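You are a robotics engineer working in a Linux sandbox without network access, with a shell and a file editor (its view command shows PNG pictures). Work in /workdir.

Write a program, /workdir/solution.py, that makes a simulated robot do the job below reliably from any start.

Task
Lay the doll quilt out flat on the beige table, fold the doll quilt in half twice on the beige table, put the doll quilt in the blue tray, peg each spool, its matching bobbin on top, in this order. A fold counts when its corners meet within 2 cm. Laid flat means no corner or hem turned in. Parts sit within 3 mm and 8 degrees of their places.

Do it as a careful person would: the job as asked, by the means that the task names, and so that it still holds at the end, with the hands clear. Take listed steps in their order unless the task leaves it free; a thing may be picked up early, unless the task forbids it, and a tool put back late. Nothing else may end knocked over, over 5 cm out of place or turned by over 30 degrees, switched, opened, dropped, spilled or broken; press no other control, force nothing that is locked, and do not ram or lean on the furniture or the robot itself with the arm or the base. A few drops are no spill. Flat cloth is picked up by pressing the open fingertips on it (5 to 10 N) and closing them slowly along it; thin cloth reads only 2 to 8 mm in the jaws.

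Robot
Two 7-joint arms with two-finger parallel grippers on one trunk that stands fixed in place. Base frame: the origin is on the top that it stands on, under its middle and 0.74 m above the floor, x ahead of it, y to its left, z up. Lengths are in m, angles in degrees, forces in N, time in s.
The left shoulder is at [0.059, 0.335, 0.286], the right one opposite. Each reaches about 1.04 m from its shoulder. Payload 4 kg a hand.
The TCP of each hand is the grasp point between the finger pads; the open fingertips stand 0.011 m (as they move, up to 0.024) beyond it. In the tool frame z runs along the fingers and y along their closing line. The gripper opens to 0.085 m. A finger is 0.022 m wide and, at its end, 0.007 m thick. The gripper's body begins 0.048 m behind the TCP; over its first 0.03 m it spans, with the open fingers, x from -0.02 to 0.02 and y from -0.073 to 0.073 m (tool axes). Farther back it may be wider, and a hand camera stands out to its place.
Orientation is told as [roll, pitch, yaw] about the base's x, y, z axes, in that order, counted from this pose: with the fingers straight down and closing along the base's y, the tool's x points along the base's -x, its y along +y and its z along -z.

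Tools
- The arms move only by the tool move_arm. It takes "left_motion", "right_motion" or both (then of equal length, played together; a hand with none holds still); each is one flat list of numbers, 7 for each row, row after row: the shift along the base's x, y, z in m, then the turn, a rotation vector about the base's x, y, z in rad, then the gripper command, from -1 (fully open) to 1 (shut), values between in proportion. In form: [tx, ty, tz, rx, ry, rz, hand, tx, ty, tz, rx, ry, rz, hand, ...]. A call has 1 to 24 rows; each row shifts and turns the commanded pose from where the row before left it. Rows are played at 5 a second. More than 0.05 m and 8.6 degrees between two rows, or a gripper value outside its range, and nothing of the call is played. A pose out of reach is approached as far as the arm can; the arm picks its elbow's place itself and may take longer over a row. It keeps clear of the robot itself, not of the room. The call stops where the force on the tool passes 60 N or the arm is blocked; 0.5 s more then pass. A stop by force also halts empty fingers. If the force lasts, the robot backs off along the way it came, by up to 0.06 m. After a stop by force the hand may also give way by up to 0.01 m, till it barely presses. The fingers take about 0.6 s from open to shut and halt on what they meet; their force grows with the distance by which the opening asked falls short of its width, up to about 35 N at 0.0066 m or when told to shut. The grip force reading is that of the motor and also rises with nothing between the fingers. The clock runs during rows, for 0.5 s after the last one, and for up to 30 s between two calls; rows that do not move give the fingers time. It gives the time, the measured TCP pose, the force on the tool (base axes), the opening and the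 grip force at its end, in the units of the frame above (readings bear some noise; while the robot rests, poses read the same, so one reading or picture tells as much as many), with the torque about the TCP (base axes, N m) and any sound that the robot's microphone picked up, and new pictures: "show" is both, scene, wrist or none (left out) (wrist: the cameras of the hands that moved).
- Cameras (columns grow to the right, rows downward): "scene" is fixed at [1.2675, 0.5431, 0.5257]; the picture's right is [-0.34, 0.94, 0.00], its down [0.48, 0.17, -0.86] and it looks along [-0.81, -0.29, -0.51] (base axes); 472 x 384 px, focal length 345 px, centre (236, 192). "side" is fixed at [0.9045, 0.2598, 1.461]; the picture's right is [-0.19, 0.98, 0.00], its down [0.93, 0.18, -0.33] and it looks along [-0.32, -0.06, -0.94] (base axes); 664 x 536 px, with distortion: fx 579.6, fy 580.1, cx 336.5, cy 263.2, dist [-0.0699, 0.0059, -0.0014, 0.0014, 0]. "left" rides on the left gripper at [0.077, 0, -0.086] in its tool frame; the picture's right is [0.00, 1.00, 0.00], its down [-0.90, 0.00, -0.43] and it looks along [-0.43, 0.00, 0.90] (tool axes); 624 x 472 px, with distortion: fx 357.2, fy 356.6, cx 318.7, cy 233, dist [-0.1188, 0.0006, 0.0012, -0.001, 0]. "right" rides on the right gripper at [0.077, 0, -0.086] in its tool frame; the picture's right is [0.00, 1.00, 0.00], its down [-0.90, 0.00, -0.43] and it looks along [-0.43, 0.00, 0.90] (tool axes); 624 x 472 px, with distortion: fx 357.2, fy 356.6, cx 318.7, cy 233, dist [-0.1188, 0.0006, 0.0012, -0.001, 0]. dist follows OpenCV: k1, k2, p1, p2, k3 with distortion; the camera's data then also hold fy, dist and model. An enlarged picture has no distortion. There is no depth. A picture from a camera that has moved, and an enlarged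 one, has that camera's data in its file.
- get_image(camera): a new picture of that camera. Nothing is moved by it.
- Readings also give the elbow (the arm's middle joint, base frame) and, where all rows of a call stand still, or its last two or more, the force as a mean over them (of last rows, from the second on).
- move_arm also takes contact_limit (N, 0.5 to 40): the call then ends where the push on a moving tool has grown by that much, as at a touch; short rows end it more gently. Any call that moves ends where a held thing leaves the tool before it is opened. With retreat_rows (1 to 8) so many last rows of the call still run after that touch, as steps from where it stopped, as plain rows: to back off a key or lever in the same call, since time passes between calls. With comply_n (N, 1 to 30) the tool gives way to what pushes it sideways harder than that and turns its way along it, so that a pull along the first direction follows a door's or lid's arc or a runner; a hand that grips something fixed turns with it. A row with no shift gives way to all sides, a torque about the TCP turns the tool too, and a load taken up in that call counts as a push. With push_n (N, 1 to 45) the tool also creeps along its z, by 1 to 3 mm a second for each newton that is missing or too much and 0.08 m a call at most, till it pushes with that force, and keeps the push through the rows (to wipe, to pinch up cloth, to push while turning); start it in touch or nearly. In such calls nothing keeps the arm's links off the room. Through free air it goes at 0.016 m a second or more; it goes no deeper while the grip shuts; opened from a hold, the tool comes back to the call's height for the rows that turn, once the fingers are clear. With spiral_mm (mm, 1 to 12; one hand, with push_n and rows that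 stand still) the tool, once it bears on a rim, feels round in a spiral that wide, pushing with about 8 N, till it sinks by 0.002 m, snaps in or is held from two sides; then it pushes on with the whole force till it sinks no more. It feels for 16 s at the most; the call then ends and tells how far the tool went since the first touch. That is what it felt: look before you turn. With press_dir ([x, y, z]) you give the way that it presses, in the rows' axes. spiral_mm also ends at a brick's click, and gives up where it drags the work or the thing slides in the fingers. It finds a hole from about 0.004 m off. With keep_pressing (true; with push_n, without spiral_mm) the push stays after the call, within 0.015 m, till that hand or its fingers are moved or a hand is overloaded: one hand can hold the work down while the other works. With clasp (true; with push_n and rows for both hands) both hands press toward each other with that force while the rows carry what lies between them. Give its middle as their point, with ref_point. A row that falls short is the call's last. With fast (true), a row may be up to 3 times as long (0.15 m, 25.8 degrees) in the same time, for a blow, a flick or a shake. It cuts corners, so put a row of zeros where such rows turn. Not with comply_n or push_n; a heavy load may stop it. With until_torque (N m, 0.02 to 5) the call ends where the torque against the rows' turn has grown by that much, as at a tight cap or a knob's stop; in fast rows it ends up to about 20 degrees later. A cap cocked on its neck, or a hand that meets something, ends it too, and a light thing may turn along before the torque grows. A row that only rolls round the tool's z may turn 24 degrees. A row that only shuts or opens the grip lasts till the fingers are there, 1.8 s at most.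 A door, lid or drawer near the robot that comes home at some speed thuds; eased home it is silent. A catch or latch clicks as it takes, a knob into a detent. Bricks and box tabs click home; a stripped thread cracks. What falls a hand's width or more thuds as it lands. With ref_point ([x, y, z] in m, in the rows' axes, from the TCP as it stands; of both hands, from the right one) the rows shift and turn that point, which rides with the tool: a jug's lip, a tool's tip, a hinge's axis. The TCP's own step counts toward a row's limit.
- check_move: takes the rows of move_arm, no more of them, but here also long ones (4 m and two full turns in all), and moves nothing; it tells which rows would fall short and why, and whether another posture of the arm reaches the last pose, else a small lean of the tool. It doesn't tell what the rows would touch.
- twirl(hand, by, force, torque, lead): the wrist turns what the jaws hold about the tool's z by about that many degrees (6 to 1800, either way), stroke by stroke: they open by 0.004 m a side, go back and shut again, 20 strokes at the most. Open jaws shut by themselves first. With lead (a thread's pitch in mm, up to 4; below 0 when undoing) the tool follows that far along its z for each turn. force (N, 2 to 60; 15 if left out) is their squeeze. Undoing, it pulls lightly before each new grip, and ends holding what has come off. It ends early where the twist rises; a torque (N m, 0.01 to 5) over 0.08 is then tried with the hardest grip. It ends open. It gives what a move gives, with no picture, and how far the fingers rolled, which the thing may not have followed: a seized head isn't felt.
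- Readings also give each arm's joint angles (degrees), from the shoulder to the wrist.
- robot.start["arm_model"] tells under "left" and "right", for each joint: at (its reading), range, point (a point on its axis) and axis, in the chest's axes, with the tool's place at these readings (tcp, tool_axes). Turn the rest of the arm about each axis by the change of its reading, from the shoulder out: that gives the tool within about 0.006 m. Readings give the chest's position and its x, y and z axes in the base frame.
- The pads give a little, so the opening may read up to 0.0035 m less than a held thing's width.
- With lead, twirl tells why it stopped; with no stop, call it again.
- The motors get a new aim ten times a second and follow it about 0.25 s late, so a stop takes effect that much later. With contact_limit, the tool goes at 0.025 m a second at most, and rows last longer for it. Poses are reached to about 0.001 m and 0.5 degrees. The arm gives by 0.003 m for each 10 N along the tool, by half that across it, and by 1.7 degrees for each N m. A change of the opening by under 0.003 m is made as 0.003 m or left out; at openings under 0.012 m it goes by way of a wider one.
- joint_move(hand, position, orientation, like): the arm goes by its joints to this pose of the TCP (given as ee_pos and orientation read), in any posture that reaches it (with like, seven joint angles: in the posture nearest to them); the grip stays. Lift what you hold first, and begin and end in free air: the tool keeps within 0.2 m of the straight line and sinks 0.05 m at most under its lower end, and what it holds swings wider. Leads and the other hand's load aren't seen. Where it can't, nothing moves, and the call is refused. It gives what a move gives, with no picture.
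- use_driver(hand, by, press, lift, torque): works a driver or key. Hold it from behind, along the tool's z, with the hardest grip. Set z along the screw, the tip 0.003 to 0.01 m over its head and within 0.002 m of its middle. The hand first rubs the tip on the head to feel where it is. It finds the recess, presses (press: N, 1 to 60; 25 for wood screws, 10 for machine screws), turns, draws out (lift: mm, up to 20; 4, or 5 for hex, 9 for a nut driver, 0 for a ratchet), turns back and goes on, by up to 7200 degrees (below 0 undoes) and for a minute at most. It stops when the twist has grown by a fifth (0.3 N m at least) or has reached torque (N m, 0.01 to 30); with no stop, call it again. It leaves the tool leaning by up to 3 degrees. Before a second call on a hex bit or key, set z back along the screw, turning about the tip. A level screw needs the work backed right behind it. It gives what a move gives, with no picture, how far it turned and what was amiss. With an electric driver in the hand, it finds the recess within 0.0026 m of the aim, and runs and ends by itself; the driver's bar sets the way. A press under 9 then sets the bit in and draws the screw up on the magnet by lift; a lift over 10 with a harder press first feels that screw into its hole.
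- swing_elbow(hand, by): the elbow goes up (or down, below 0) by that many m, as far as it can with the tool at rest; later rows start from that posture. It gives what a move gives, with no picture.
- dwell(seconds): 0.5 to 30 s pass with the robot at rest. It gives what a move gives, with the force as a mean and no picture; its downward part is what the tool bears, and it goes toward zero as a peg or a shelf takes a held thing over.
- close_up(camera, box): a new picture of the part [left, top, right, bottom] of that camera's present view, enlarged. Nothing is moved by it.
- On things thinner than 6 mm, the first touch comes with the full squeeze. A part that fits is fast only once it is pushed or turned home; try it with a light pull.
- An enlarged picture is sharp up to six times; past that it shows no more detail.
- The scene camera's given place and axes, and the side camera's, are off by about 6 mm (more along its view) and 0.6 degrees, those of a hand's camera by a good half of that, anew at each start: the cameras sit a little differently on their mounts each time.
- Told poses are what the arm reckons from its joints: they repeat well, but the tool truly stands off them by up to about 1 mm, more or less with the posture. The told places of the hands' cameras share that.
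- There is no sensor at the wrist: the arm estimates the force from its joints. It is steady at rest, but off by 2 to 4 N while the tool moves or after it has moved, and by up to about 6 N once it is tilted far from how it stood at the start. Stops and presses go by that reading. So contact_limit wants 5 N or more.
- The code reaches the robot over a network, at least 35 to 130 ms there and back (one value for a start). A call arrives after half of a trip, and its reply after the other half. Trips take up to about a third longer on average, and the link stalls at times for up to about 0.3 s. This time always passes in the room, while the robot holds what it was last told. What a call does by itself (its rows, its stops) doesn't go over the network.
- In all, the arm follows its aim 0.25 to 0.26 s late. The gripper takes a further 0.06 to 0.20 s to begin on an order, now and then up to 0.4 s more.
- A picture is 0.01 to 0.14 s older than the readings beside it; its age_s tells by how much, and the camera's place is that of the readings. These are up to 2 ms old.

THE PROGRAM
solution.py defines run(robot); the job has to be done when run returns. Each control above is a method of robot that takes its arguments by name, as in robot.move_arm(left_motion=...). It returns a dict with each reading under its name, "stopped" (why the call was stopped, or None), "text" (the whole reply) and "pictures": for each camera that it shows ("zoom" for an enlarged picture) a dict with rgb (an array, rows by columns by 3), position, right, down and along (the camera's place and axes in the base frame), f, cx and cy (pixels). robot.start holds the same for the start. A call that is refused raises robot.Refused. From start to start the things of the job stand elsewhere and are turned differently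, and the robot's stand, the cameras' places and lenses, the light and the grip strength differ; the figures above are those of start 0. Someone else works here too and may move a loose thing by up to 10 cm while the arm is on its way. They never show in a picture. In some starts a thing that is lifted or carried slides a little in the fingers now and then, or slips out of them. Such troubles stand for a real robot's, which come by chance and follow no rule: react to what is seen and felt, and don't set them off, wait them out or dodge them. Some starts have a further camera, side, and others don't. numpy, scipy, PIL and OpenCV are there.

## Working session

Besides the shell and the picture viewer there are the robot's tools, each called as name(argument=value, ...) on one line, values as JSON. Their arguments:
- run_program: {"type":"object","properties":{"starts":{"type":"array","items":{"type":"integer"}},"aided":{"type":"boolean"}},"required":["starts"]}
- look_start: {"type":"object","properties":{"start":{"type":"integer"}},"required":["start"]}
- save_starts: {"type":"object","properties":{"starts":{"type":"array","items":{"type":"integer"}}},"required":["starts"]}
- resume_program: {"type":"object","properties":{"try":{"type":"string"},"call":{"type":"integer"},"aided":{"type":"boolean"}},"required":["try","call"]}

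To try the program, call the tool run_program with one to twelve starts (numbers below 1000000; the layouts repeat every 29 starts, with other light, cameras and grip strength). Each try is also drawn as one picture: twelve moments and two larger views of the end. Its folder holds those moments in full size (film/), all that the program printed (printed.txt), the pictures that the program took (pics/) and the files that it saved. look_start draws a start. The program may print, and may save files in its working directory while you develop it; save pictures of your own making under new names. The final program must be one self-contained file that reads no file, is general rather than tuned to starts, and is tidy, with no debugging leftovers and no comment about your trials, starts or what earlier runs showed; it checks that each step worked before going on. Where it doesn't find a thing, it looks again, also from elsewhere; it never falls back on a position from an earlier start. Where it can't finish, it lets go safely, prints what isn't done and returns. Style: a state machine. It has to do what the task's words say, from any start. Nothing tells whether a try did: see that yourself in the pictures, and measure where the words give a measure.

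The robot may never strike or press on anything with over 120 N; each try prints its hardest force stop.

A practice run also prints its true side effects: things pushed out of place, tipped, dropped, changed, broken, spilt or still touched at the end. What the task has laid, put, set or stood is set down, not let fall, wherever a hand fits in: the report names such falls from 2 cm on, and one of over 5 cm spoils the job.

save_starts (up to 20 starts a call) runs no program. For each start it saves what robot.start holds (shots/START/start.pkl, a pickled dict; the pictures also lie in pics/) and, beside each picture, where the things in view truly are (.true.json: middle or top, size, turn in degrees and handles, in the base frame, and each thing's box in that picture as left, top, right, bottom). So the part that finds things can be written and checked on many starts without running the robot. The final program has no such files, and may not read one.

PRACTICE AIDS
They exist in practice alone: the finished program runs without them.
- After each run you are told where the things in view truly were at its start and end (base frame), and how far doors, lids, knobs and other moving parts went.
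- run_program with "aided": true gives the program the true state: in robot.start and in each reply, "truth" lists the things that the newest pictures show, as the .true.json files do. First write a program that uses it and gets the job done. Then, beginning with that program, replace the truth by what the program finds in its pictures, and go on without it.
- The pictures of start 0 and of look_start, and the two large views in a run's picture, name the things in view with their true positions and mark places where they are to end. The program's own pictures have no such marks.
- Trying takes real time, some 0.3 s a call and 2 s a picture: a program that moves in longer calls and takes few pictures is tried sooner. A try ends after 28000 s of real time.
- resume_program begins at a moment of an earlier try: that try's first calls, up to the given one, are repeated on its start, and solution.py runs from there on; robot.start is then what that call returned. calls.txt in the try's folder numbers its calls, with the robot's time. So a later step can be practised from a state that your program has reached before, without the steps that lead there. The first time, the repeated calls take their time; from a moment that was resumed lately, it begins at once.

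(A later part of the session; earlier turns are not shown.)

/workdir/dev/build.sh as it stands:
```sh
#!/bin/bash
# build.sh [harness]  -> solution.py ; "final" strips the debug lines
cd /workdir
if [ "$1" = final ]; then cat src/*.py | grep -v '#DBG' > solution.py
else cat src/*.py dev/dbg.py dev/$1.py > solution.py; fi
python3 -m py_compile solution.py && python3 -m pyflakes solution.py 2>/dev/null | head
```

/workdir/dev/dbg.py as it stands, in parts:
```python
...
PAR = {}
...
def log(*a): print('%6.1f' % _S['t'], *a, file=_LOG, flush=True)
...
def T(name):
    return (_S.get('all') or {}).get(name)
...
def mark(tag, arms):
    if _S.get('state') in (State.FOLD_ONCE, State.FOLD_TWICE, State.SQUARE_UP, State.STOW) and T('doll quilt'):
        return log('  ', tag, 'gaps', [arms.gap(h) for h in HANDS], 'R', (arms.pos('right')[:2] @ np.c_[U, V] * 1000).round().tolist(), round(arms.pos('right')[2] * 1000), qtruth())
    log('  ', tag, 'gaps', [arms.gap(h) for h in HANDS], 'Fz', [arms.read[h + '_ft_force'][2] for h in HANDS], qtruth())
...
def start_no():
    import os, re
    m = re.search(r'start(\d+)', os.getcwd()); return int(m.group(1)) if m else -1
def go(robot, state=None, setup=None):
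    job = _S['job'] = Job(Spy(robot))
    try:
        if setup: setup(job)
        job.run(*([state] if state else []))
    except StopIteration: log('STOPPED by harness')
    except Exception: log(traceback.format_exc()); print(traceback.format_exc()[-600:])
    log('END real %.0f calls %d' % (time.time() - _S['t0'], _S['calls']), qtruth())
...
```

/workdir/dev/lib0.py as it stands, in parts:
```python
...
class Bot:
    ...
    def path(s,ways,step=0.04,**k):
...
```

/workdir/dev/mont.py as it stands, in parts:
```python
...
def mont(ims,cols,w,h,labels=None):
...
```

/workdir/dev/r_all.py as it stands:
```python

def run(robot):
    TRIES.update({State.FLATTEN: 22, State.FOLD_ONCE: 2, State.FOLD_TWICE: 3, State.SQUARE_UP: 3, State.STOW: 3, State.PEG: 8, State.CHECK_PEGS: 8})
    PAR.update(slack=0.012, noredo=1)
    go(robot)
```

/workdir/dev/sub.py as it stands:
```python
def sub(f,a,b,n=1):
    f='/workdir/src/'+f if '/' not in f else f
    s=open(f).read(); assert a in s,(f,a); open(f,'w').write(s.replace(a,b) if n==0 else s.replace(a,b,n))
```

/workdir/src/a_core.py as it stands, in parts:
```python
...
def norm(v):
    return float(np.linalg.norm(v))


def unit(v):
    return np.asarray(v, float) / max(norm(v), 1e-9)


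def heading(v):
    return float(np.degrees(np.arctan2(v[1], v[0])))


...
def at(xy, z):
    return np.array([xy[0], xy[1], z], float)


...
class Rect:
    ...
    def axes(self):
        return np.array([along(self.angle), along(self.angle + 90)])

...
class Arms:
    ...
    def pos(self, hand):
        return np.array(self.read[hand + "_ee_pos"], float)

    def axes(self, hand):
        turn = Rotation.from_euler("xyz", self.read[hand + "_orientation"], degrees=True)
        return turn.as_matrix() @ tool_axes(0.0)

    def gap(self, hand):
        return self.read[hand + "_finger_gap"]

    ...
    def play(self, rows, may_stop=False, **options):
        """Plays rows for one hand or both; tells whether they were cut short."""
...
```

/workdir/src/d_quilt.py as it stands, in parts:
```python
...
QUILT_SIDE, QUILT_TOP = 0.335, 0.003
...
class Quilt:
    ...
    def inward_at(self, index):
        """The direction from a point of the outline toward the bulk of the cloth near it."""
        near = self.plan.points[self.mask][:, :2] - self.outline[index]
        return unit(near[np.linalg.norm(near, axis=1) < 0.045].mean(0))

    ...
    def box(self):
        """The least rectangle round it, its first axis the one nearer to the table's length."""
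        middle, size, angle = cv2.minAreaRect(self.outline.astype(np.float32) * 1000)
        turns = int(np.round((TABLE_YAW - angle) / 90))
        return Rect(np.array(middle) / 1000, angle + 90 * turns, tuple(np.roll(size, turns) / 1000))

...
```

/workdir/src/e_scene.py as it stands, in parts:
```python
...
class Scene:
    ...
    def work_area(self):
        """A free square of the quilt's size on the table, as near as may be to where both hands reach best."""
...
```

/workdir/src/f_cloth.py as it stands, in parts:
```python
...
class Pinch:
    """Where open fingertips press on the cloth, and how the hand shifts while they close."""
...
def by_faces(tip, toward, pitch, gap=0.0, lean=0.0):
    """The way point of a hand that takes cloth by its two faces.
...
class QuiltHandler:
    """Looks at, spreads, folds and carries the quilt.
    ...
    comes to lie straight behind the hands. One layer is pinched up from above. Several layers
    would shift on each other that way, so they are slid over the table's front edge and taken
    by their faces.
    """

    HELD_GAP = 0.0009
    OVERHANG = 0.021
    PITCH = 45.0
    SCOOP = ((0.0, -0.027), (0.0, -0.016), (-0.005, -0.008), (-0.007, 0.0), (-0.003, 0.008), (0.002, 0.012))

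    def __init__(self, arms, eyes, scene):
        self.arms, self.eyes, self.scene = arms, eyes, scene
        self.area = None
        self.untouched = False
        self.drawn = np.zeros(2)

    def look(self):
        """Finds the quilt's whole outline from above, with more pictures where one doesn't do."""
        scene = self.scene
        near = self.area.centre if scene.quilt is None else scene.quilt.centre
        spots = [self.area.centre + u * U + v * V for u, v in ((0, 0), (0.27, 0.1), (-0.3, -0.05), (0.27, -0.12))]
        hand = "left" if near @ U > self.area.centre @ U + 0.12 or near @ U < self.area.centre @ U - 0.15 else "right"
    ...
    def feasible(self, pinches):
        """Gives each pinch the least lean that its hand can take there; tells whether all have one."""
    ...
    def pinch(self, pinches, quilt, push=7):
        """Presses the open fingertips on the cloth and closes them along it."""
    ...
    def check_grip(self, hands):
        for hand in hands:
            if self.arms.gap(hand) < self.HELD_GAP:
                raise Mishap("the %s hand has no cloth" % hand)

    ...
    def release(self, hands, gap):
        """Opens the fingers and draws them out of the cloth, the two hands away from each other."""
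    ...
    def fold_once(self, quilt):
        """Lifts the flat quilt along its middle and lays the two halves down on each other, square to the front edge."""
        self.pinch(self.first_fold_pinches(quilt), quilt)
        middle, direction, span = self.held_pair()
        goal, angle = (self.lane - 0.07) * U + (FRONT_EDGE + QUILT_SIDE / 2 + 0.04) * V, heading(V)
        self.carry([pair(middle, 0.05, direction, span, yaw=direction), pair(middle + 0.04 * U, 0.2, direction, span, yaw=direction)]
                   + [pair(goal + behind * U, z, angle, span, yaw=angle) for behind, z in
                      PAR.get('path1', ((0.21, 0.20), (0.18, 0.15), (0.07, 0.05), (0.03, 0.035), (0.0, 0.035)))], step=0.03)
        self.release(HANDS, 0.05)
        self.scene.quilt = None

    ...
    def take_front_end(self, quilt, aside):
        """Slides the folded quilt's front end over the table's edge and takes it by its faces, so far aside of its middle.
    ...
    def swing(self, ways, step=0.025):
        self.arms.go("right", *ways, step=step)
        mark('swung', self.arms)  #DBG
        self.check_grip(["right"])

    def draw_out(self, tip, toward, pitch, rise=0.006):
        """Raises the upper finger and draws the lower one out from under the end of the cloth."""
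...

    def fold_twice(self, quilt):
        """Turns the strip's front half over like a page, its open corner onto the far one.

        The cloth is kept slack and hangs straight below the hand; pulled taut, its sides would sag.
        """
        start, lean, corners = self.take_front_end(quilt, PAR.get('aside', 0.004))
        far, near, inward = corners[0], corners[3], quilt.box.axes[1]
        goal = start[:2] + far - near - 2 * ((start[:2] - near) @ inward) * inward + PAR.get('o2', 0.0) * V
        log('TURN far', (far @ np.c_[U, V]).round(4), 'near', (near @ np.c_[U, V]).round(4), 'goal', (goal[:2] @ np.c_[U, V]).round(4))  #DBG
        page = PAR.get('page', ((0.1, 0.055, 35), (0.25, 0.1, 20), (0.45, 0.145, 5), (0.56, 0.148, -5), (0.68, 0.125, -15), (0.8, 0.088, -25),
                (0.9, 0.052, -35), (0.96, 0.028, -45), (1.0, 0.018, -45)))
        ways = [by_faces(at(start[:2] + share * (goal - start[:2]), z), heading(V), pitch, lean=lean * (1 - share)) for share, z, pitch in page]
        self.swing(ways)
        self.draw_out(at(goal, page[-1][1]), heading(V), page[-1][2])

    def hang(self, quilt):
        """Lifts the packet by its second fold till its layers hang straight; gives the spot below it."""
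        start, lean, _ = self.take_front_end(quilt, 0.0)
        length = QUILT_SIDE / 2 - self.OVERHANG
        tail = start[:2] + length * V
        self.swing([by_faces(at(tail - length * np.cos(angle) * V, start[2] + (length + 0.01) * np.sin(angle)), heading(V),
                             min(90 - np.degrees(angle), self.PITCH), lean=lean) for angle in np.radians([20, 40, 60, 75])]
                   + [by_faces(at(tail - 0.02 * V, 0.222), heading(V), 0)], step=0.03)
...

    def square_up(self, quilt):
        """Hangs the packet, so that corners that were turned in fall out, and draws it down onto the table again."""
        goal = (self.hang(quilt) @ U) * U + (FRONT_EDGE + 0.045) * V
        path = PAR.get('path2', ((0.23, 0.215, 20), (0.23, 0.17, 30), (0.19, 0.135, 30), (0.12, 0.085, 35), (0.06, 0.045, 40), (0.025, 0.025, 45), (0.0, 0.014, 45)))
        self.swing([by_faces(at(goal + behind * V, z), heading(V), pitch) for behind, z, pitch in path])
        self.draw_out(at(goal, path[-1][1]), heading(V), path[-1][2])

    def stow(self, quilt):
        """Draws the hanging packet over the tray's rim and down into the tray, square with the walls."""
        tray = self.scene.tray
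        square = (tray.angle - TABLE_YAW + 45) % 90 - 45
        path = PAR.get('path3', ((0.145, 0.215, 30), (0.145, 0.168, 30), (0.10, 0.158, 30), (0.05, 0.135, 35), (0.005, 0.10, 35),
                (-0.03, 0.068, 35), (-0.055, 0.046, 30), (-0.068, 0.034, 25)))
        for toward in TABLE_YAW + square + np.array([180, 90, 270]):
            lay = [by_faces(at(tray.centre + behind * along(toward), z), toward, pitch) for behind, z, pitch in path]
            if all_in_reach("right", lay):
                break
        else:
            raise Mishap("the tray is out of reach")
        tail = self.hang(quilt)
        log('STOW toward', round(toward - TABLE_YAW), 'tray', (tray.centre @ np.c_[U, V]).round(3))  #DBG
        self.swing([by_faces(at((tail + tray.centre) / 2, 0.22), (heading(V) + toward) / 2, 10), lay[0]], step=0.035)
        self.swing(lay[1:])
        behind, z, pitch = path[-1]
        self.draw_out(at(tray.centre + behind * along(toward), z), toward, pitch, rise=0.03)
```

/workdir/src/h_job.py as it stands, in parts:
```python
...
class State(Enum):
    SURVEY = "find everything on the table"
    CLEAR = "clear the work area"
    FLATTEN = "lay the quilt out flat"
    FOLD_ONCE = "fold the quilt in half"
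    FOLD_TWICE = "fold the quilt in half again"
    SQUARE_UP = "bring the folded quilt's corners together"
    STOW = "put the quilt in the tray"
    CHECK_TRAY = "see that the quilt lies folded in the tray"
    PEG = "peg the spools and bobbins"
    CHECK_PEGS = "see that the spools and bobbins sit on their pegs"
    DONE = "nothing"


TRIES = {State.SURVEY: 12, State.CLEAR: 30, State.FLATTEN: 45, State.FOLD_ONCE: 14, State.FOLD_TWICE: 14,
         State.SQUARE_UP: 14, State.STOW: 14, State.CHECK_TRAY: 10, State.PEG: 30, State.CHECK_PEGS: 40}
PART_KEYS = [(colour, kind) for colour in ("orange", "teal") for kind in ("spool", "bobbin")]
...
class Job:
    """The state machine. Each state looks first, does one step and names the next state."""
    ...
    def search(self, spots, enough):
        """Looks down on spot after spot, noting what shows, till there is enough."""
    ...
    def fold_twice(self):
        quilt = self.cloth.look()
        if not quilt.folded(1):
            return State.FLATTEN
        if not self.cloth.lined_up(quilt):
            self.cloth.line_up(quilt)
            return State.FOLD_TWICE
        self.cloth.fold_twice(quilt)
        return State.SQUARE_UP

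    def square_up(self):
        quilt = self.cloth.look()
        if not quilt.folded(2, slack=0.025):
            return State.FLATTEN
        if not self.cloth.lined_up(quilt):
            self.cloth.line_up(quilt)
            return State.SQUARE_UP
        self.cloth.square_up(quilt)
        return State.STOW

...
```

```bash
cd /workdir && for r in runs/0[4-7]*_start*; do [ -f $r/log.txt ] && grep -c "DRAPE" $r/log.txt | grep -v '^0' | sed "s|^|$(basename $r) |"; done | awk '{split($1,a,"_"); n[a[1]]++} END {for (k in n) printf "%s:%d ", k, n[k]}'; echo; dev/fl.sh 053 | cut -c1-330
```

```text
070:12 053:12 
053_start0: SURVEY@0 CLEAR@7 .24 D .21 D .32 L(.285,1.0) .33 L(.316,1.0) <stopped in row 3 (left hand): the held thing left the tool; > .19 D .29 L(.296,0.59) .36 L(.285,0.92) .75 S .92 W .92 S .96 W .97 L(.295,1.0) .79 L(.322,1.0) .83 S .97 W .98F FOLD_ONCE@226 FOLD_TWICE@235 .49 [343x166 12] STOW@248 .25 [171x173 12] CHECK_TRA
053_start1: SURVEY@0 CLEAR@7 .26 D .23 D .24 D .23 D .32 L(.36,0.45) .39 L(.298,1.0) .79 S .85 L(.289,1.0) .80 S .84 L(.312,1.0) .83 S .97 W .97F FOLD_ONCE@183 FOLD_TWICE@192 .49 [344x167 26] STOW@205 .24 [173x167 30] CHECK_TRAY@220 .23 [157x175 34] 492.9 END real 1512 calls 224
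053_start13: SURVEY@0 CLEAR@6 .27 D .31 L(.408,0.77) .41 L(.29,1.0) .41 L(.306,1.0) .79 S .95 S .96F FOLD_ONCE@99 FOLD_TWICE@108 .49 [340x168 9] STOW@121 .25 [177x171 23] CHECK_TRAY@136 .25 [165x188 32] 289.2 END real 929 calls 140
053_start18: SURVEY@0 CLEAR@7 .29 D .30 L(.251,0.0) .44 L(.322,1.0) .84 S .97F FOLD_ONCE@66 FOLD_TWICE@75 .49 [339x167 10] STOW@88 .25 [168x196 59] .25 D .28 L(.249,0.18) .37 L(.301,0.87) .46 D .27 L(.306,0.54) .34 L(.269,0.86) .33 L(.308,0.85) .29 L(.337,0.84) .67 L(.325,1.0) .80 S .94 S .96F FOLD_ONCE@265 FOLD_TWICE@274 .48 [3
053_start2: SURVEY@0 CLEAR@7 .29 D .31 L(.261,0.02) .39 L(.278,0.0) .43 D .37 L(.335,0.0) .47 L(.291,1.0) <stopped in row 4 (right hand): the held thing left the tool;> .24 D .36 L(.285,0.43) .33 L(.249,0.74) .57 L(.23,0.76) .57 L(.236,1.0) .66 L(.269,0.96) .70 L(.292,0.93) .71 L(.288,1.0) .79 S .85 L(.277,1.0) .73 D .46 L(.297,
053_start23: SURVEY@0 CLEAR@7 .30 D .29 L(.258,0.01) .44 L(.324,1.0) .81 S .96F FOLD_ONCE@79 FOLD_TWICE@88 .48 [336x169 4] STOW@101 .24 [183x172 33] CHECK_TRAY@116 .22 [167x182 39] 253.3 END real 836 calls 121
053_start3: SURVEY@0 CLEAR@7 .32 D .39 L(.271,1.0) .76 L(.285,1.0) .73 L(.33,1.0) .78 S .79 L(.332,1.0) .81 S .81 L(.333,1.0) .83 S 1.00F FOLD_ONCE@146 FOLD_TWICE@155 .50 [344x168 6] STOW@168 .25 [180x172 24] CHECK_TRAY@183 .23 [168x178 32] 366.4 END real 1138 calls 187
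053_start4: SURVEY@0 CLEAR@7 .30 D .23 D .41 L(.269,0.03) .59 L(.322,1.0) .83 S .97F FOLD_ONCE@98 FOLD_TWICE@107 .49 [342x167 5] STOW@121 .24 [173x168 17] CHECK_TRAY@136 .22 [153x173 43] 309.2 END real 1007 calls 141
053_start5: SURVEY@0 CLEAR@7 .28 D .29 L(.267,0.06) .45 L(.32,1.0) .76 S .77 L(.333,1.0) .80 S .96F FOLD_ONCE@98 FOLD_TWICE@107 .49 [338x167 6] STOW@120 .29 [205x212 100] .29 D .32 D .22 D .37 L(.295,0.11) .49 L(.256,0.95) .81 S .90 L(.329,1.0) .77 S .78 L(.332,1.0) .81 S .98F FOLD_ONCE@269 FOLD_TWICE@278 .49 [340x167 11] STOW@2
053_start6: SURVEY@0 CLEAR@7 .28 D .36 L(.322,0.53) .46 L(.284,1.0) <stopped in row 3 (left hand): the held thing left the tool; > .28 D .25 D .38 L(.282,0.83) .51 L(.294,1.0) .86 S .97F FOLD_ONCE@143 FOLD_TWICE@152 .49 [338x169 7] STOW@165 .24 [175x162 24] CHECK_TRAY@180 .21 [146x178 29] 405.0 END real 1325 calls 185
053_start7: SURVEY@0 CLEAR@7 .27 D .27 D .35 L(.233,1.0) .28 L(.37,0.4) .44 L(.276,1.0) .71 L(.302,1.0) .82 S .97F FOLD_ONCE@116 FOLD_TWICE@125 .48 [340x165 7] STOW@138 .25 [200x163 88] .25 D .19 D .18 D .23 D .26 D .46 L(.313,0.12) .65 L(.328,1.0) .77 S .96F FOLD_ONCE@255 FOLD_TWICE@264 .48 [336x170 4] STOW@277 .25 [172x186 59]
053_start9: SURVEY@0 CLEAR@13 .26 D .37 D .38 L(.293,0.99) <the left hand has no cloth> .37 L(.29,1.0) .30 L(.308,0.92) .34 D .25 L(.246,0.34) .31 L(.266,1.0) .83 S .96F FOLD_ONCE@164 FOLD_TWICE@173 .48 [340x165 7] STOW@186 .27 [180x204 101] .27 D .29 D .36 L(.263,0.97) .50 L(.246,0.69) .74 S .90 S .96 S .96 L(.306,0.92) .82 S .
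```

```bash
cd /workdir && cat > dev/dr.py <<'E'
import sys,glob,re,numpy as np
rows=[]
for run in sys.argv[1:]:
  for d in sorted(glob.glob('runs/%s_start*'%run)):
    L=open(d+'/log.txt').read().split('\n'); last=None; pend=None
    for l in L:
        m=re.search(r'quilt area (\S+) flat \S+ box \[(\S+)\s+(\S+)\s*\].*Q (\[.*\])',l)
        if m:
            cur=(float(m.group(1)),max(float(m.group(2)),float(m.group(3))),np.array(eval(m.group(4))))
            if pend: rows.append(pend+[cur[0],cur[1]]); pend=None
            last=cur
        m=re.search(r'DRAPE (\d) (\S+) (\S+)',l)
        if m and last:
            p=np.array([float(m.group(2)),float(m.group(3))])*1000
            pend=[d[5:],int(m.group(1)),round(np.linalg.norm(last[2][:,:2]-p,axis=1).min()),last[0],None]
        m=re.search(r'hanging gaps \[(\S+),',l)
        if m and pend: pend[4]=float(m.group(1))
for k in (0,1,2):
    r=[x for x in rows if x[1]==k]; print('skip',k,len(r),'share %.3f len %.3f'%(np.mean([x[5] for x in r]),np.mean([x[6] for x in r])))
for g in (0.0025,0.0035,0.005,0.007,0.1):
    r=[x for x in rows if x[4] and x[4]<g]; rows2=r
    print('gap<',g,len(r),'share %.3f len %.3f'%(np.mean([x[5] for x in r]),np.mean([x[6] for x in r])))
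for x in sorted(rows,key=lambda x:x[4] or 0): print(x)
E
python3 dev/dr.py 053 070 | head -130
```

```text
skip 0 31 share 0.291 len 0.292
skip 1 40 share 0.313 len 0.305
skip 2 15 share 0.357 len 0.329
gap< 0.0025 46 share 0.336 len 0.325
gap< 0.0035 68 share 0.325 len 0.312
gap< 0.005 81 share 0.318 len 0.308
gap< 0.007 85 share 0.313 len 0.305
gap< 0.1 86 share 0.312 len 0.304
['053_start7', 2, 42, 0.264, 0.0015, 0.463, 0.3104]
['070_start34', 0, 52, 0.284, 0.0015, 0.272, 0.3181]
['070_start32', 0, 51, 0.32, 0.0016, 0.333, 0.2591]
['070_start33', 2, 53, 0.373, 0.0016, 0.334, 0.269]
['053_start2', 1, 59, 0.431, 0.0017, 0.379, 0.3594]
['053_start5', 0, 114, 0.298, 0.0017, 0.324, 0.2869]
['053_start5', 1, 23, 0.227, 0.0017, 0.374, 0.3569]
['053_start5', 0, 125, 0.243, 0.0017, 0.429, 0.3172]
['053_start18', 0, 54, 0.291, 0.0018, 0.308, 0.3171]
['053_start18', 0, 112, 0.253, 0.0018, 0.283, 0.2882]
['053_start3', 0, 53, 0.321, 0.0019, 0.391, 0.2918]
['053_start4', 1, 87, 0.232, 0.0019, 0.419, 0.3031]
['053_start6', 0, 45, 0.288, 0.0019, 0.368, 0.4097]
['070_start33', 2, 53, 0.334, 0.0019, 0.332, 0.3296]
['053_start13', 0, 43, 0.273, 0.002, 0.316, 0.4081]
['053_start5', 0, 53, 0.285, 0.002, 0.299, 0.3177]
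['053_start9', 0, 53, 0.265, 0.002, 0.379, 0.2778]
['053_start9', 1, 52, 0.379, 0.002, 0.384, 0.3058]
['053_start9', 1, 58, 0.349, 0.002, 0.255, 0.2964]
['053_start9', 0, 69, 0.273, 0.002, 0.297, 0.2266]
['053_start9', 1, 39, 0.297, 0.002, 0.361, 0.3182]
['070_start31', 0, 51, 0.299, 0.002, 0.277, 0.3189]
['070_start32', 1, 35, 0.333, 0.002, 0.44, 0.4324]
['070_start34', 1, 15, 0.2, 0.002, 0.319, 0.3021]
['070_start35', 0, 47, 0.289, 0.002, 0.369, 0.379]
['070_start35', 1, 44, 0.876, 0.002, 0.389, 0.3461]
['070_start35', 1, 42, 0.33, 0.002, 0.332, 0.3662]
['070_start36', 1, 42, 0.3, 0.002, 0.347, 0.3511]
['070_start37', 0, 51, 0.286, 0.002, 0.255, 0.2824]
['070_start38', 2, 21, 0.331, 0.002, 0.471, 0.3303]
['070_start40', 0, 53, 0.277, 0.002, 0.281, 0.3005]
['070_start29', 1, 52, 0.188, 0.0021, 0.365, 0.3247]
['070_start29', 1, 56, 0.631, 0.0021, 0.29, 0.4217]
['053_start0', 1, 47, 0.213, 0.0023, 0.325, 0.4137]
['053_start1', 2, 52, 0.236, 0.0023, 0.327, 0.4197]
['053_start6', 1, 53, 0.281, 0.0023, 0.257, 0.2227]
['070_start29', 2, 63, 0.378, 0.0023, 0.227, 0.3861]
['070_start29', 2, 61, 0.408, 0.0023, 0.324, 0.3944]
['070_start30', 2, 53, 0.195, 0.0023, 0.294, 0.2537]
['070_start30', 2, 53, 0.294, 0.0023, 0.376, 0.3758]
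['070_start32', 1, 32, 0.282, 0.0023, 0.304, 0.2721]
['070_start40', 2, 94, 0.302, 0.0023, 0.414, 0.3376]
['053_start23', 0, 50, 0.305, 0.0024, 0.293, 0.328]
['053_start5', 1, 42, 0.324, 0.0024, 0.227, 0.2126]
['070_start33', 1, 51, 0.201, 0.0024, 0.327, 0.3401]
['070_start38', 1, 28, 0.285, 0.0024, 0.331, 0.2886]
['053_start2', 0, 52, 0.299, 0.0025, 0.319, 0.3298]
['053_start2', 1, 46, 0.249, 0.0025, 0.362, 0.2901]
['053_start7', 1, 32, 0.276, 0.0025, 0.359, 0.3834]
['053_start7', 0, 94, 0.255, 0.0025, 0.198, 0.1991]
['053_start0', 1, 55, 0.199, 0.0027, 0.295, 0.3758]
['053_start6', 1, 45, 0.257, 0.0027, 0.381, 0.3763]
['053_start7', 1, 20, 0.198, 0.0027, 0.18, 0.1815]
['070_start34', 1, 52, 0.2, 0.0027, 0.2, 0.2312]
['053_start18', 1, 54, 0.462, 0.0028, 0.273, 0.3669]
['053_start2', 2, 48, 0.733, 0.0028, 0.46, 0.2893]
['070_start36', 1, 36, 0.215, 0.0028, 0.3, 0.2693]
['070_start37', 2, 29, 0.613, 0.0028, 0.363, 0.3678]
['070_start38', 0, 52, 0.266, 0.0028, 0.27, 0.272]
['070_start32', 2, 61, 0.389, 0.0029, 0.367, 0.3176]
['070_start33', 1, 49, 0.327, 0.0029, 0.43, 0.3379]
['070_start40', 1, 51, 0.281, 0.0031, 0.25, 0.2843]
['070_start40', 1, 50, 0.25, 0.0031, 0.302, 0.2498]
['053_start0', 0, 40, 0.249, 0.0032, 0.213, 0.1949]
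['053_start7', 1, 69, 0.18, 0.0032, 0.238, 0.1863]
['053_start7', 2, 77, 0.238, 0.0032, 0.264, 0.2068]
['070_start37', 2, 16, 0.31, 0.0032, 0.341, 0.342]
['070_start38', 1, 44, 0.27, 0.0032, 0.285, 0.2264]
['070_start39', 0, 52, 0.253, 0.0035, 0.293, 0.3273]
['070_start39', 1, 19, 0.278, 0.0035, 0.346, 0.3182]
['070_start36', 0, 28, 0.276, 0.0036, 0.215, 0.2369]
['053_start7', 0, 27, 0.275, 0.004, 0.276, 0.3184]
['070_start39', 1, 51, 0.386, 0.004, 0.316, 0.3085]
['070_start37', 1, 55, 0.335, 0.0041, 0.322, 0.3247]
['053_start1', 1, 25, 0.244, 0.0043, 0.236, 0.2196]
['070_start30', 0, 41, 0.262, 0.0043, 0.244, 0.2523]
['070_start37', 1, 48, 0.222, 0.0043, 0.335, 0.307]
['070_start29', 0, 38, 0.249, 0.0044, 0.188, 0.2126]
['070_start29', 0, 48, 0.401, 0.0044, 0.393, 0.3875]
['070_start29', 0, 33, 0.223, 0.0048, 0.261, 0.3128]
['070_start33', 0, 49, 0.306, 0.0048, 0.201, 0.205]
['053_start1', 0, 42, 0.263, 0.0053, 0.231, 0.2494]
['053_start1', 1, 31, 0.231, 0.0059, 0.244, 0.2717]
['070_start30', 1, 30, 0.244, 0.0059, 0.227, 0.2385]
['070_start30', 1, 30, 0.227, 0.0062, 0.195, 0.2244]
['053_start4', 0, 50, 0.304, 0.007, 0.232, 0.2161]
```

```bash
cd /workdir && cp -r src bak/src_074 && cat > /tmp/e.py <<'E'
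exec(open('dev/sub.py').read())
f='src/f_cloth.py'
s=open(f).read()
a=s.index('    def fold_twice(self'); b=s.index('    def stow(self')
s=s[:a]+'''    def fold_twice(self, quilt):
        """Rolls the strip's front half over, low and with its end bent up, till the open corner lies on the far one."""
        start, lean, corners = self.take_front_end(quilt, 0.021)
        far, near, inward = corners[0], corners[3], quilt.box.axes[1]
        goal = start[:2] + far - near + (0.004 - 2 * (start[:2] - near) @ inward) * inward
        log('TURN far', (far @ np.c_[U, V]).round(4), 'near', (near @ np.c_[U, V]).round(4), 'goal', (goal[:2] @ np.c_[U, V]).round(4))  #DBG
        self.swing([by_faces(at(start[:2] + share * (goal - start[:2]), z), heading(V), pitch, lean=lean * (1 - share))
                    for share, z, pitch in self.ROLL])
        _, z, pitch = self.ROLL[-1]
        self.draw_out(at(goal, z), heading(V), pitch)

    def hang(self, quilt):
        """Lifts the packet by its second fold till its layers hang straight; gives the spot below it."""
        start, lean, _ = self.take_front_end(quilt, 0.0)
        length = QUILT_SIDE / 2 - self.OVERHANG
        tail = start[:2] + length * V
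        self.swing([by_faces(at(tail - length * np.cos(angle) * V, start[2] + (length + 0.01) * np.sin(angle)), heading(V),
                             min(90 - np.degrees(angle), self.PITCH), lean=lean) for angle in np.radians([20, 40, 60, 75])]
                   + [by_faces(at(tail - 0.02 * V, 0.222), heading(V), 0)], step=0.03)
        return tail

'''+s[b:]
open(f,'w').write(s)
sub(f,'''(0.002, 0.012))
''','''(0.002, 0.012))
    ROLL = ((0.04, 0.03, 25), (0.1, 0.045, 5), (0.2, 0.05, -5), (0.4, 0.05, -10), (0.6, 0.048, -10), (0.8, 0.042, -10),
            (0.93, 0.03, -20), (1.0, 0.018, -45))
    INTO_TRAY = ((0.145, 0.215, 30), (0.145, 0.168, 30), (0.10, 0.158, 30), (0.05, 0.135, 35), (0.005, 0.10, 35),
                 (-0.03, 0.068, 35), (-0.055, 0.046, 30), (-0.068, 0.034, 25))
''')
sub(f,'''        path = PAR.get('path3', ((0.145, 0.215, 30), (0.145, 0.168, 30), (0.10, 0.158, 30), (0.05, 0.135, 35), (0.005, 0.10, 35),
                (-0.03, 0.068, 35), (-0.055, 0.046, 30), (-0.068, 0.034, 25)))
''','')
sub(f,'for behind, z, pitch in path]','for behind, z, pitch in self.INTO_TRAY]')
sub(f,'behind, z, pitch = path[-1]','behind, z, pitch = self.INTO_TRAY[-1]')
sub(f,"PAR.get('path1', ((0.21, 0.20), (0.18, 0.15), (0.07, 0.05), (0.03, 0.035), (0.0, 0.035)))]","((0.21, 0.20), (0.18, 0.15), (0.07, 0.05), (0.03, 0.035), (0.0, 0.035))]")
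f='src/h_job.py'
s=open(f).read()
a=s.index('    def square_up(self'); b=s.index('    def stow(self')
s=s[:a]+s[b:]
s=s.replace('''    SQUARE_UP = "bring the folded quilt's corners together"\n''','').replace('State.SQUARE_UP: 14, ','').replace('return State.SQUARE_UP','return State.STOW')
open(f,'w').write(s)
sub('dev/dbg.py','State.SQUARE_UP, ','')
sub('dev/r_all.py','State.SQUARE_UP: 3, ','')
E
python3 /tmp/e.py; cat > dev/w1.py <<'E'

def hanging(tag):
    job = _S['job']; r = job.robot; P = r.get_image(camera='scene')['pictures']['scene']
    c = job.arms.pos('left') - [0, 0, 0.22]
    d = c - np.array(P['position']); z = d @ P['along']; x, y = P['cx'] + P['f'] * (d @ P['right']) / z, P['cy'] + P['f'] * (d @ P['down']) / z; w = P['f'] * 0.27 / z
    im = cv2.getRectSubPix(np.ascontiguousarray(P['rgb']), (int(1.4 * w), int(2 * w)), (float(x), float(y)))
    _S['snaps'] = _S.get('snaps', 0) + 1; cv2.imwrite('s%02d_%s.jpg' % (_S['snaps'], tag), im[..., ::-1])
    C = np.array(T('doll quilt')['own_corners']); log('HANG', tag, np.sort(np.round((job.arms.pos('left')[2] - C[:, 2]) * 1000)), job.arms.gap('left'))
def drape(self, quilt, skip):
    arms, hand = self.arms, "left"; skip = 0
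    merit = (np.minimum(quilt.turn, 90) / 90 + quilt.is_hem + 4 * np.linalg.norm(quilt.outline - quilt.centre, axis=1))
    choices = []
    for i in np.argsort(-merit):
        if len(choices) <= skip and all(norm(quilt.outline[i] - c.xy) > 0.05 for c in choices):
            inward = quilt.inward_at(i)
            options = [Pinch(quilt.outline[i] + 0.05 * inward, heading(inward) + turn, 0.0, 0.05) for turn in (0, 180)]
            choices += [p for p in options if self.feasible({hand: p})][:1]
    log('DRAPE', skip, round(choices[-1].xy @ U, 3), round(choices[-1].xy @ V, 3))
    self.pinch({hand: choices[-1]}, quilt)
    forward = -unit(self.area.axes.sum(0))
    ways = [dict(p=at(self.area.centre + d * forward, z), yaw=heading(forward) - 90, tilt="reach")
            for d, z in ((-0.28, 0.48), (-0.23, 0.34), (0.12, 0.07), (0.21, 0.04))]
    arms.go(hand, dict(p=at(arms.pos(hand), 0.12)), dict(p=at((arms.pos(hand)[:2] + quilt.centre) / 2, 0.36), tilt="reach"), dict(ways[0], p=at(self.area.centre + 0.08 * V, 0.5)))
    mark('hanging', arms); hanging('0')
    kinds = [('V', at(V, 0)), ('U', at(U, 0)), ('Z', np.array([0, 0, 1.0]))]; k = start_no() % 3
    for name, d in kinds[k:] + kinds[:k]:
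        a = 0.07 if name != 'Z' else 0.06
        t0 = _S['t']
        arms.play({hand: [[*(s * a * d), 0, 0, 0, 1] for s in (1, -2, 2, -2, 2, -2, 2, -1, 0, 0)]}, fast=True, may_stop=True)
        log('shake took', _S['t'] - t0, arms.read['stopped'])
        hanging(name)
    self.check_grip([hand])
    arms.go(hand, ways[0]); arms.go(hand, *ways[1:], step=0.035)
    self.release([hand], 0.05)
    self.scene.quilt, self.drawn = None, forward
    return True
def flatten(self):
    q = self.cloth.look(); _S['k'] = _S.get('k', 0) + 1
    if _S['k'] > 2: raise StopIteration
    self.cloth.area = self.scene.work_area(); self.cloth.drape(q, 0); return State.FLATTEN
def run(robot):
    QuiltHandler.drape = drape; Job.flatten = flatten; TRIES[State.FLATTEN] = 4
    go(robot)
E
dev/build.sh w1
```

```text
(no output)
```

run_program(starts=[29,30,31,32,33,34,35,36,37], aided=true)

```text
start 29: the program ran to its end; ended at 145 s after 63 calls; force stops 0; side effects: none; picture: runs/074_start29/film.png
truly, at the start (base frame, m): doll quilt middle [0.53, 0.477, 0.019], its own corners [[0.569, 0.499, 0.003], [0.582, 0.421, 0.001], [0.423, 0.541, 0.001], [0.497, 0.623, 0.001]], 26% lying open; beige table top [0.172, 0.082, 0.0], turned 45.0 degrees; basket top [0.26, -0.167, 0.004], turned 35.0 degrees; peg stand middle [0.693, 0.369, 0.042], turned 70.0 degrees; teal quilting spool middle [0.627, 0.167, 0.022], turned -77.0 degrees; teal bobbin middle [0.885, 0.338, 0.006], turned -5.0 degrees; orange quilting spool middle [0.774, 0.284, 0.03], turned 47.0 degrees; orange bobbin middle [0.785, 0.217, 0.014], turned 47.0 degrees; blue tray middle [0.26, -0.167, 0.02], turned 35.0 degrees
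truly, at the end (base frame, m): doll quilt middle [0.418, 0.092, 0.009], its own corners [[0.507, 0.273, 0.001], [0.401, 0.232, 0.001], [0.431, 0.052, 0.008], [0.461, 0.075, 0.001]], 35% lying open; beige table top [0.172, 0.082, 0.0], turned 45.0 degrees; basket top [0.26, -0.167, 0.004], turned 35.0 degrees; peg stand middle [0.693, 0.369, 0.042], turned 70.0 degrees; teal quilting spool middle [0.721, 0.22, 0.03], turned -71.0 degrees; teal bobbin middle [0.885, 0.338, 0.006], turned -5.0 degrees; orange quilting spool middle [0.774, 0.284, 0.03], turned 47.0 degrees; orange bobbin middle [0.785, 0.217, 0.014], turned 47.0 degrees

start 30: the program ran to its end; ended at 131 s after 54 calls; force stops 0; side effects: none; picture: runs/074_start30/film.png
truly, at the start (base frame, m): doll quilt middle [0.49, 0.496, 0.022], its own corners [[0.538, 0.517, 0.001], [0.542, 0.433, 0.001], [0.38, 0.54, 0.001], [0.505, 0.637, 0.002]], 27% lying open; beige table top [0.172, 0.082, 0.0], turned 45.0 degrees; basket top [0.22, -0.191, 0.004], turned 35.0 degrees; peg stand middle [0.665, 0.346, 0.042], turned 39.0 degrees; teal quilting spool middle [0.917, 0.311, 0.022], turned 156.0 degrees; teal bobbin middle [0.698, 0.194, 0.014], turned 106.0 degrees; orange quilting spool middle [0.767, 0.275, 0.03], turned 52.0 degrees; orange bobbin middle [0.783, 0.209, 0.014], turned 52.0 degrees; blue tray middle [0.22, -0.191, 0.02], turned 35.0 degrees
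truly, at the end (base frame, m): doll quilt middle [0.423, 0.09, 0.012], its own corners [[0.472, 0.043, 0.009], [0.532, 0.06, 0.001], [0.508, 0.263, 0.007], [0.355, 0.24, 0.001]], 45% lying open; beige table top [0.172, 0.082, 0.0], turned 45.0 degrees; basket top [0.22, -0.191, 0.004], turned 35.0 degrees; peg stand middle [0.665, 0.346, 0.042], turned 39.0 degrees; teal quilting spool middle [0.917, 0.311, 0.022], turned 156.0 degrees; teal bobbin middle [0.698, 0.194, 0.014], turned 106.0 degrees; orange quilting spool middle [0.767, 0.275, 0.03], turned 52.0 degrees; orange bobbin middle [0.783, 0.209, 0.014], turned 52.0 degrees

start 31: the program ran to its end; ended at 148 s after 65 calls; force stops 0; side effects: none; picture: runs/074_start31/film.png
truly, at the start (base frame, m): doll quilt middle [0.535, 0.447, 0.016], its own corners [[0.569, 0.455, 0.006], [0.591, 0.393, 0.001], [0.407, 0.473, 0.008], [0.51, 0.605, 0.002]], 31% lying open; beige table top [0.172, 0.082, 0.0], turned 45.0 degrees; basket top [0.236, -0.164, 0.004], turned 22.0 degrees; peg stand middle [0.696, 0.374, 0.042], turned 57.0 degrees; teal quilting spool middle [0.895, 0.327, 0.022], turned -23.0 degrees; teal bobbin middle [0.633, 0.239, 0.006], turned -6.0 degrees; orange quilting spool middle [0.782, 0.276, 0.03], turned 39.0 degrees; orange bobbin middle [0.784, 0.207, 0.014], turned 39.0 degrees; blue tray middle [0.236, -0.164, 0.02], turned 22.0 degrees
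truly, at the end (base frame, m): doll quilt middle [0.401, 0.062, 0.012], its own corners [[0.385, 0.178, 0.004], [0.408, 0.248, 0.001], [0.391, 0.097, 0.009], [0.407, -0.018, 0.009]], 35% lying open; beige table top [0.172, 0.082, 0.0], turned 45.0 degrees; basket top [0.236, -0.164, 0.004], turned 22.0 degrees; peg stand middle [0.696, 0.374, 0.042], turned 57.0 degrees; teal quilting spool middle [0.895, 0.327, 0.022], turned -23.0 degrees; teal bobbin middle [0.72, 0.221, 0.014], turned -6.0 degrees; orange quilting spool middle [0.782, 0.276, 0.03], turned 39.0 degrees; orange bobbin middle [0.784, 0.207, 0.014], turned 39.0 degrees; blue tray middle [0.236, -0.164, 0.02], turned 22.0 degrees

start 32: the program ran to its end; ended at 129 s after 57 calls; force stops 0; side effects: none; picture: runs/074_start32/film.png
truly, at the start (base frame, m): doll quilt middle [0.556, 0.447, 0.018], its own corners [[0.602, 0.45, 0.001], [0.617, 0.371, 0.001], [0.421, 0.398, 0.001], [0.503, 0.602, 0.001]], 33% lying open; beige table top [0.172, 0.082, 0.0], turned 45.0 degrees; basket top [0.268, -0.142, 0.004], turned 47.0 degrees; peg stand middle [0.683, 0.322, 0.042], turned 47.0 degrees; teal quilting spool middle [0.73, 0.183, 0.03], turned 53.0 degrees; teal bobbin middle [0.792, 0.423, 0.006], turned -108.0 degrees; orange quilting spool middle [0.779, 0.28, 0.03], turned 44.0 degrees; orange bobbin middle [0.786, 0.212, 0.014], turned 44.0 degrees; blue tray middle [0.268, -0.142, 0.02], turned 47.0 degrees
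truly, at the end (base frame, m): doll quilt middle [0.396, 0.095, 0.013], its own corners [[0.485, -0.025, 0.006], [0.524, 0.084, 0.001], [0.323, 0.261, 0.001], [0.422, 0.208, 0.001]], 33% lying open; beige table top [0.172, 0.082, 0.0], turned 45.0 degrees; basket top [0.268, -0.142, 0.004], turned 47.0 degrees; peg stand middle [0.683, 0.322, 0.042], turned 47.0 degrees; teal quilting spool middle [0.73, 0.183, 0.03], turned 53.0 degrees; teal bobbin middle [0.792, 0.423, 0.006], turned -108.0 degrees; orange quilting spool middle [0.779, 0.28, 0.03], turned 44.0 degrees; orange bobbin middle [0.786, 0.212, 0.014], turned 44.0 degrees; blue tray middle [0.268, -0.142, 0.02], turned 47.0 degrees

start 33: the program ran to its end; ended at 138 s after 64 calls; force stops 0; side effects: none; picture: runs/074_start33/film.png
truly, at the start (base frame, m): doll quilt middle [0.54, 0.442, 0.02], its own corners [[0.581, 0.455, 0.001], [0.582, 0.329, 0.001], [0.417, 0.462, 0.004], [0.532, 0.6, 0.001]], 31% lying open; beige table top [0.172, 0.082, 0.0], turned 45.0 degrees; basket top [0.224, -0.158, 0.004], turned 43.0 degrees; peg stand middle [0.658, 0.334, 0.042], turned 38.0 degrees; teal quilting spool middle [0.842, 0.289, 0.03], turned -169.0 degrees; teal bobbin middle [0.632, 0.051, 0.006], turned 83.0 degrees; orange quilting spool middle [0.773, 0.288, 0.03], turned 44.0 degrees; orange bobbin middle [0.781, 0.22, 0.014], turned 44.0 degrees; blue tray middle [0.224, -0.158, 0.02], turned 43.0 degrees
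truly, at the end (base frame, m): doll quilt middle [0.462, 0.13, 0.006], its own corners [[0.388, -0.042, 0.009], [0.458, 0.215, 0.007], [0.505, 0.347, 0.001], [0.499, 0.183, 0.001]], 31% lying open; beige table top [0.172, 0.082, 0.0], turned 45.0 degrees; basket top [0.224, -0.158, 0.004], turned 43.0 degrees; peg stand middle [0.658, 0.334, 0.042], turned 38.0 degrees; teal quilting spool middle [0.842, 0.289, 0.03], turned -169.0 degrees; teal bobbin middle [0.721, 0.23, 0.014], turned 100.0 degrees; orange quilting spool middle [0.773, 0.288, 0.03], turned 44.0 degrees; orange bobbin middle [0.781, 0.22, 0.014], turned 44.0 degrees

start 34: the program ran to its end; ended at 122 s after 51 calls; force stops 0; side effects: none; picture: runs/074_start34/film.png
truly, at the start (base frame, m): doll quilt middle [0.518, 0.475, 0.017], its own corners [[0.559, 0.481, 0.001], [0.547, 0.397, 0.001], [0.402, 0.548, 0.001], [0.576, 0.619, 0.002]], 29% lying open; beige table top [0.172, 0.082, 0.0], turned 45.0 degrees; basket top [0.269, -0.157, 0.004], turned 45.0 degrees; peg stand middle [0.685, 0.319, 0.042], turned 40.0 degrees; teal quilting spool middle [0.717, 0.188, 0.03], turned 56.0 degrees; teal bobbin middle [0.655, 0.472, 0.006], turned 141.0 degrees; orange quilting spool middle [0.776, 0.282, 0.03], turned 45.0 degrees; orange bobbin middle [0.784, 0.214, 0.014], turned 45.0 degrees; blue tray middle [0.269, -0.157, 0.02], turned 45.0 degrees
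truly, at the end (base frame, m): doll quilt middle [0.422, 0.074, 0.007], its own corners [[0.392, 0.256, 0.012], [0.377, 0.225, 0.001], [0.438, 0.082, 0.006], [0.534, 0.04, 0.001]], 39% lying open; beige table top [0.172, 0.082, 0.0], turned 45.0 degrees; basket top [0.269, -0.157, 0.004], turned 45.0 degrees; peg stand middle [0.685, 0.319, 0.042], turned 40.0 degrees; teal quilting spool middle [0.717, 0.188, 0.03], turned 56.0 degrees; teal bobbin middle [0.655, 0.472, 0.006], turned 141.0 degrees; orange quilting spool middle [0.776, 0.282, 0.03], turned 45.0 degrees; orange bobbin middle [0.784, 0.214, 0.014], turned 45.0 degrees; blue tray middle [0.269, -0.157, 0.02], turned 45.0 degrees

start 35: the program ran to its end; ended at 155 s after 71 calls; force stops 0; side effects: none; picture: runs/074_start35/film.png
truly, at the start (base frame, m): doll quilt middle [0.589, 0.515, 0.021], its own corners [[0.622, 0.528, 0.001], [0.616, 0.432, 0.001], [0.449, 0.504, 0.001], [0.593, 0.672, 0.001]], 30% lying open; beige table top [0.172, 0.082, 0.0], turned 45.0 degrees; basket top [0.228, -0.183, 0.004], turned 59.0 degrees; peg stand middle [0.653, 0.353, 0.042], turned 42.0 degrees; teal quilting spool middle [0.755, 0.406, 0.022], turned -101.0 degrees; teal bobbin middle [0.497, 0.252, 0.006], turned 105.0 degrees; orange quilting spool middle [0.779, 0.289, 0.03], turned 45.0 degrees; orange bobbin middle [0.787, 0.221, 0.014], turned 45.0 degrees; blue tray middle [0.228, -0.183, 0.02], turned 59.0 degrees
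truly, at the end (base frame, m): doll quilt middle [0.389, 0.097, 0.008], its own corners [[0.319, 0.294, 0.009], [0.406, 0.193, 0.011], [0.479, -0.048, 0.006], [0.39, 0.169, 0.003]], 35% lying open; beige table top [0.172, 0.082, 0.0], turned 45.0 degrees; basket top [0.228, -0.183, 0.004], turned 59.0 degrees; peg stand middle [0.653, 0.353, 0.042], turned 42.0 degrees; teal quilting spool middle [0.755, 0.406, 0.022], turned -101.0 degrees; teal bobbin middle [0.549, 0.39, 0.006], turned 120.0 degrees; orange quilting spool middle [0.779, 0.289, 0.03], turned 45.0 degrees; orange bobbin middle [0.787, 0.221, 0.014], turned 45.0 degrees; blue tray middle [0.228, -0.183, 0.02], turned 59.0 degrees

start 36: the program ran to its end; ended at 136 s after 55 calls; force stops 0; side effects: none; picture: runs/074_start36/film.png
truly, at the start (base frame, m): doll quilt middle [0.512, 0.44, 0.022], its own corners [[0.539, 0.43, 0.005], [0.549, 0.35, 0.001], [0.412, 0.477, 0.001], [0.537, 0.59, 0.001]], 28% lying open; beige table top [0.172, 0.082, 0.0], turned 45.0 degrees; basket top [0.238, -0.106, 0.004], turned 60.0 degrees; peg stand middle [0.673, 0.329, 0.042], turned 56.0 degrees; teal quilting spool middle [0.821, 0.175, 0.022], turned -26.0 degrees; teal bobbin middle [0.678, 0.473, 0.006], turned -171.0 degrees; orange quilting spool middle [0.779, 0.289, 0.03], turned 45.0 degrees; orange bobbin middle [0.787, 0.221, 0.014], turned 45.0 degrees; blue tray middle [0.238, -0.106, 0.02], turned 60.0 degrees
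truly, at the end (base frame, m): doll quilt middle [0.41, 0.123, 0.005], its own corners [[0.446, 0.305, 0.001], [0.368, 0.224, 0.006], [0.491, -0.038, 0.012], [0.423, 0.189, 0.003]], 36% lying open; beige table top [0.172, 0.082, 0.0], turned 45.0 degrees; basket top [0.238, -0.106, 0.004], turned 60.0 degrees; peg stand middle [0.673, 0.329, 0.042], turned 56.0 degrees; teal quilting spool middle [0.821, 0.175, 0.022], turned -26.0 degrees; teal bobbin middle [0.678, 0.473, 0.006], turned -171.0 degrees; orange quilting spool middle [0.779, 0.289, 0.03], turned 45.0 degrees; orange bobbin middle [0.787, 0.221, 0.014], turned 45.0 degrees; blue tray middle [0.238, -0.106, 0.02], turned 60.0 degrees

start 37: the program ran to its end; ended at 146 s after 67 calls; force stops 0; side effects: none; picture: runs/074_start37/film.png
truly, at the start (base frame, m): doll quilt middle [0.585, 0.492, 0.021], its own corners [[0.631, 0.51, 0.001], [0.637, 0.38, 0.005], [0.462, 0.483, 0.001], [0.531, 0.645, 0.002]], 29% lying open; beige table top [0.172, 0.082, 0.0], turned 45.0 degrees; basket top [0.227, -0.147, 0.004], turned 41.0 degrees; peg stand middle [0.653, 0.343, 0.042], turned 30.0 degrees; teal quilting spool middle [0.733, 0.193, 0.03], turned -8.0 degrees; teal bobbin middle [0.64, 0.072, 0.006], turned 116.0 degrees; orange quilting spool middle [0.778, 0.298, 0.03], turned 45.0 degrees; orange bobbin middle [0.787, 0.23, 0.014], turned 45.0 degrees; blue tray middle [0.227, -0.147, 0.02], turned 41.0 degrees
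truly, at the end (base frame, m): doll quilt middle [0.397, 0.057, 0.013], its own corners [[0.417, 0.181, 0.001], [0.368, 0.212, 0.004], [0.471, 0.099, 0.001], [0.428, 0.001, 0.001]], 29% lying open; beige table top [0.172, 0.082, 0.0], turned 45.0 degrees; basket top [0.227, -0.147, 0.004], turned 41.0 degrees; peg stand middle [0.653, 0.343, 0.042], turned 30.0 degrees; teal quilting spool middle [0.733, 0.193, 0.03], turned -8.0 degrees; teal bobbin middle [0.54, 0.4, 0.006], turned 149.0 degrees; orange quilting spool middle [0.778, 0.298, 0.03], turned 45.0 degrees; orange bobbin middle [0.787, 0.23, 0.014], turned 45.0 degrees; blue tray middle [0.227, -0.147, 0.02], turned 41.0 degrees
```

```bash
cd /workdir; for d in runs/074_*; do echo $d; grep -E "HANG|quilt area|MISHAP|Trace" $d/log.txt | cut -c1-70 | tr '\n' ';' | sed 's/  */ /g; s/flat.*hem//'; echo; done; grep "shake took" runs/074_start29/log.txt; cat > /tmp/e.py <<'E'
import glob,cv2,sys,numpy as np
sys.path.insert(0,'dev'); from mont import mont
ims=[];lab=[]
for d in sorted(glob.glob('runs/074_*'))[:6]:
    s=sorted(glob.glob(d+'/s0*.jpg')); q=sorted(glob.glob(d+'/q*.jpg'))
    for f in [q[0]]+s[:4]+[q[1]]+s[4:8]+[q[2]]: ims.append(cv2.imread(f)); lab.append(d[-2:]+f[-8:-4])
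cv2.imwrite('/tmp/m.png',mont(ims,11,175,250,lab))
E
python3 /tmp/e.py
```

```text
runs/074_start29
 38.9 quilt area 0.249  0.33 Q;
runs/074_start30
 23.7 quilt area 0.262  0.57 Q ;
runs/074_start31
 41.2 quilt area 0.299  0.37 Q;
runs/074_start32
 23.5 quilt area 0.320  0.55 Q;
runs/074_start33
 39.9 quilt area 0.306  0.38 Q;
runs/074_start34
 18.3 quilt area 0.284  0.65 Q;
runs/074_start35
 39.4 quilt area 0.289  0.38 Q;
runs/074_start36
 21.6 quilt area 0.276  0.38 Q;
runs/074_start37
 42.5 quilt area 0.286  0.49 Q ;
  62.4 shake took 5.600000000000001 None
  66.1 shake took 3.6999999999999957 None
  70.1 shake took 4.0 None
 119.0 shake took 4.900000000000006 None
 122.6 shake took 3.5999999999999943 None
 126.7 shake took 4.1000000000000085 None
```

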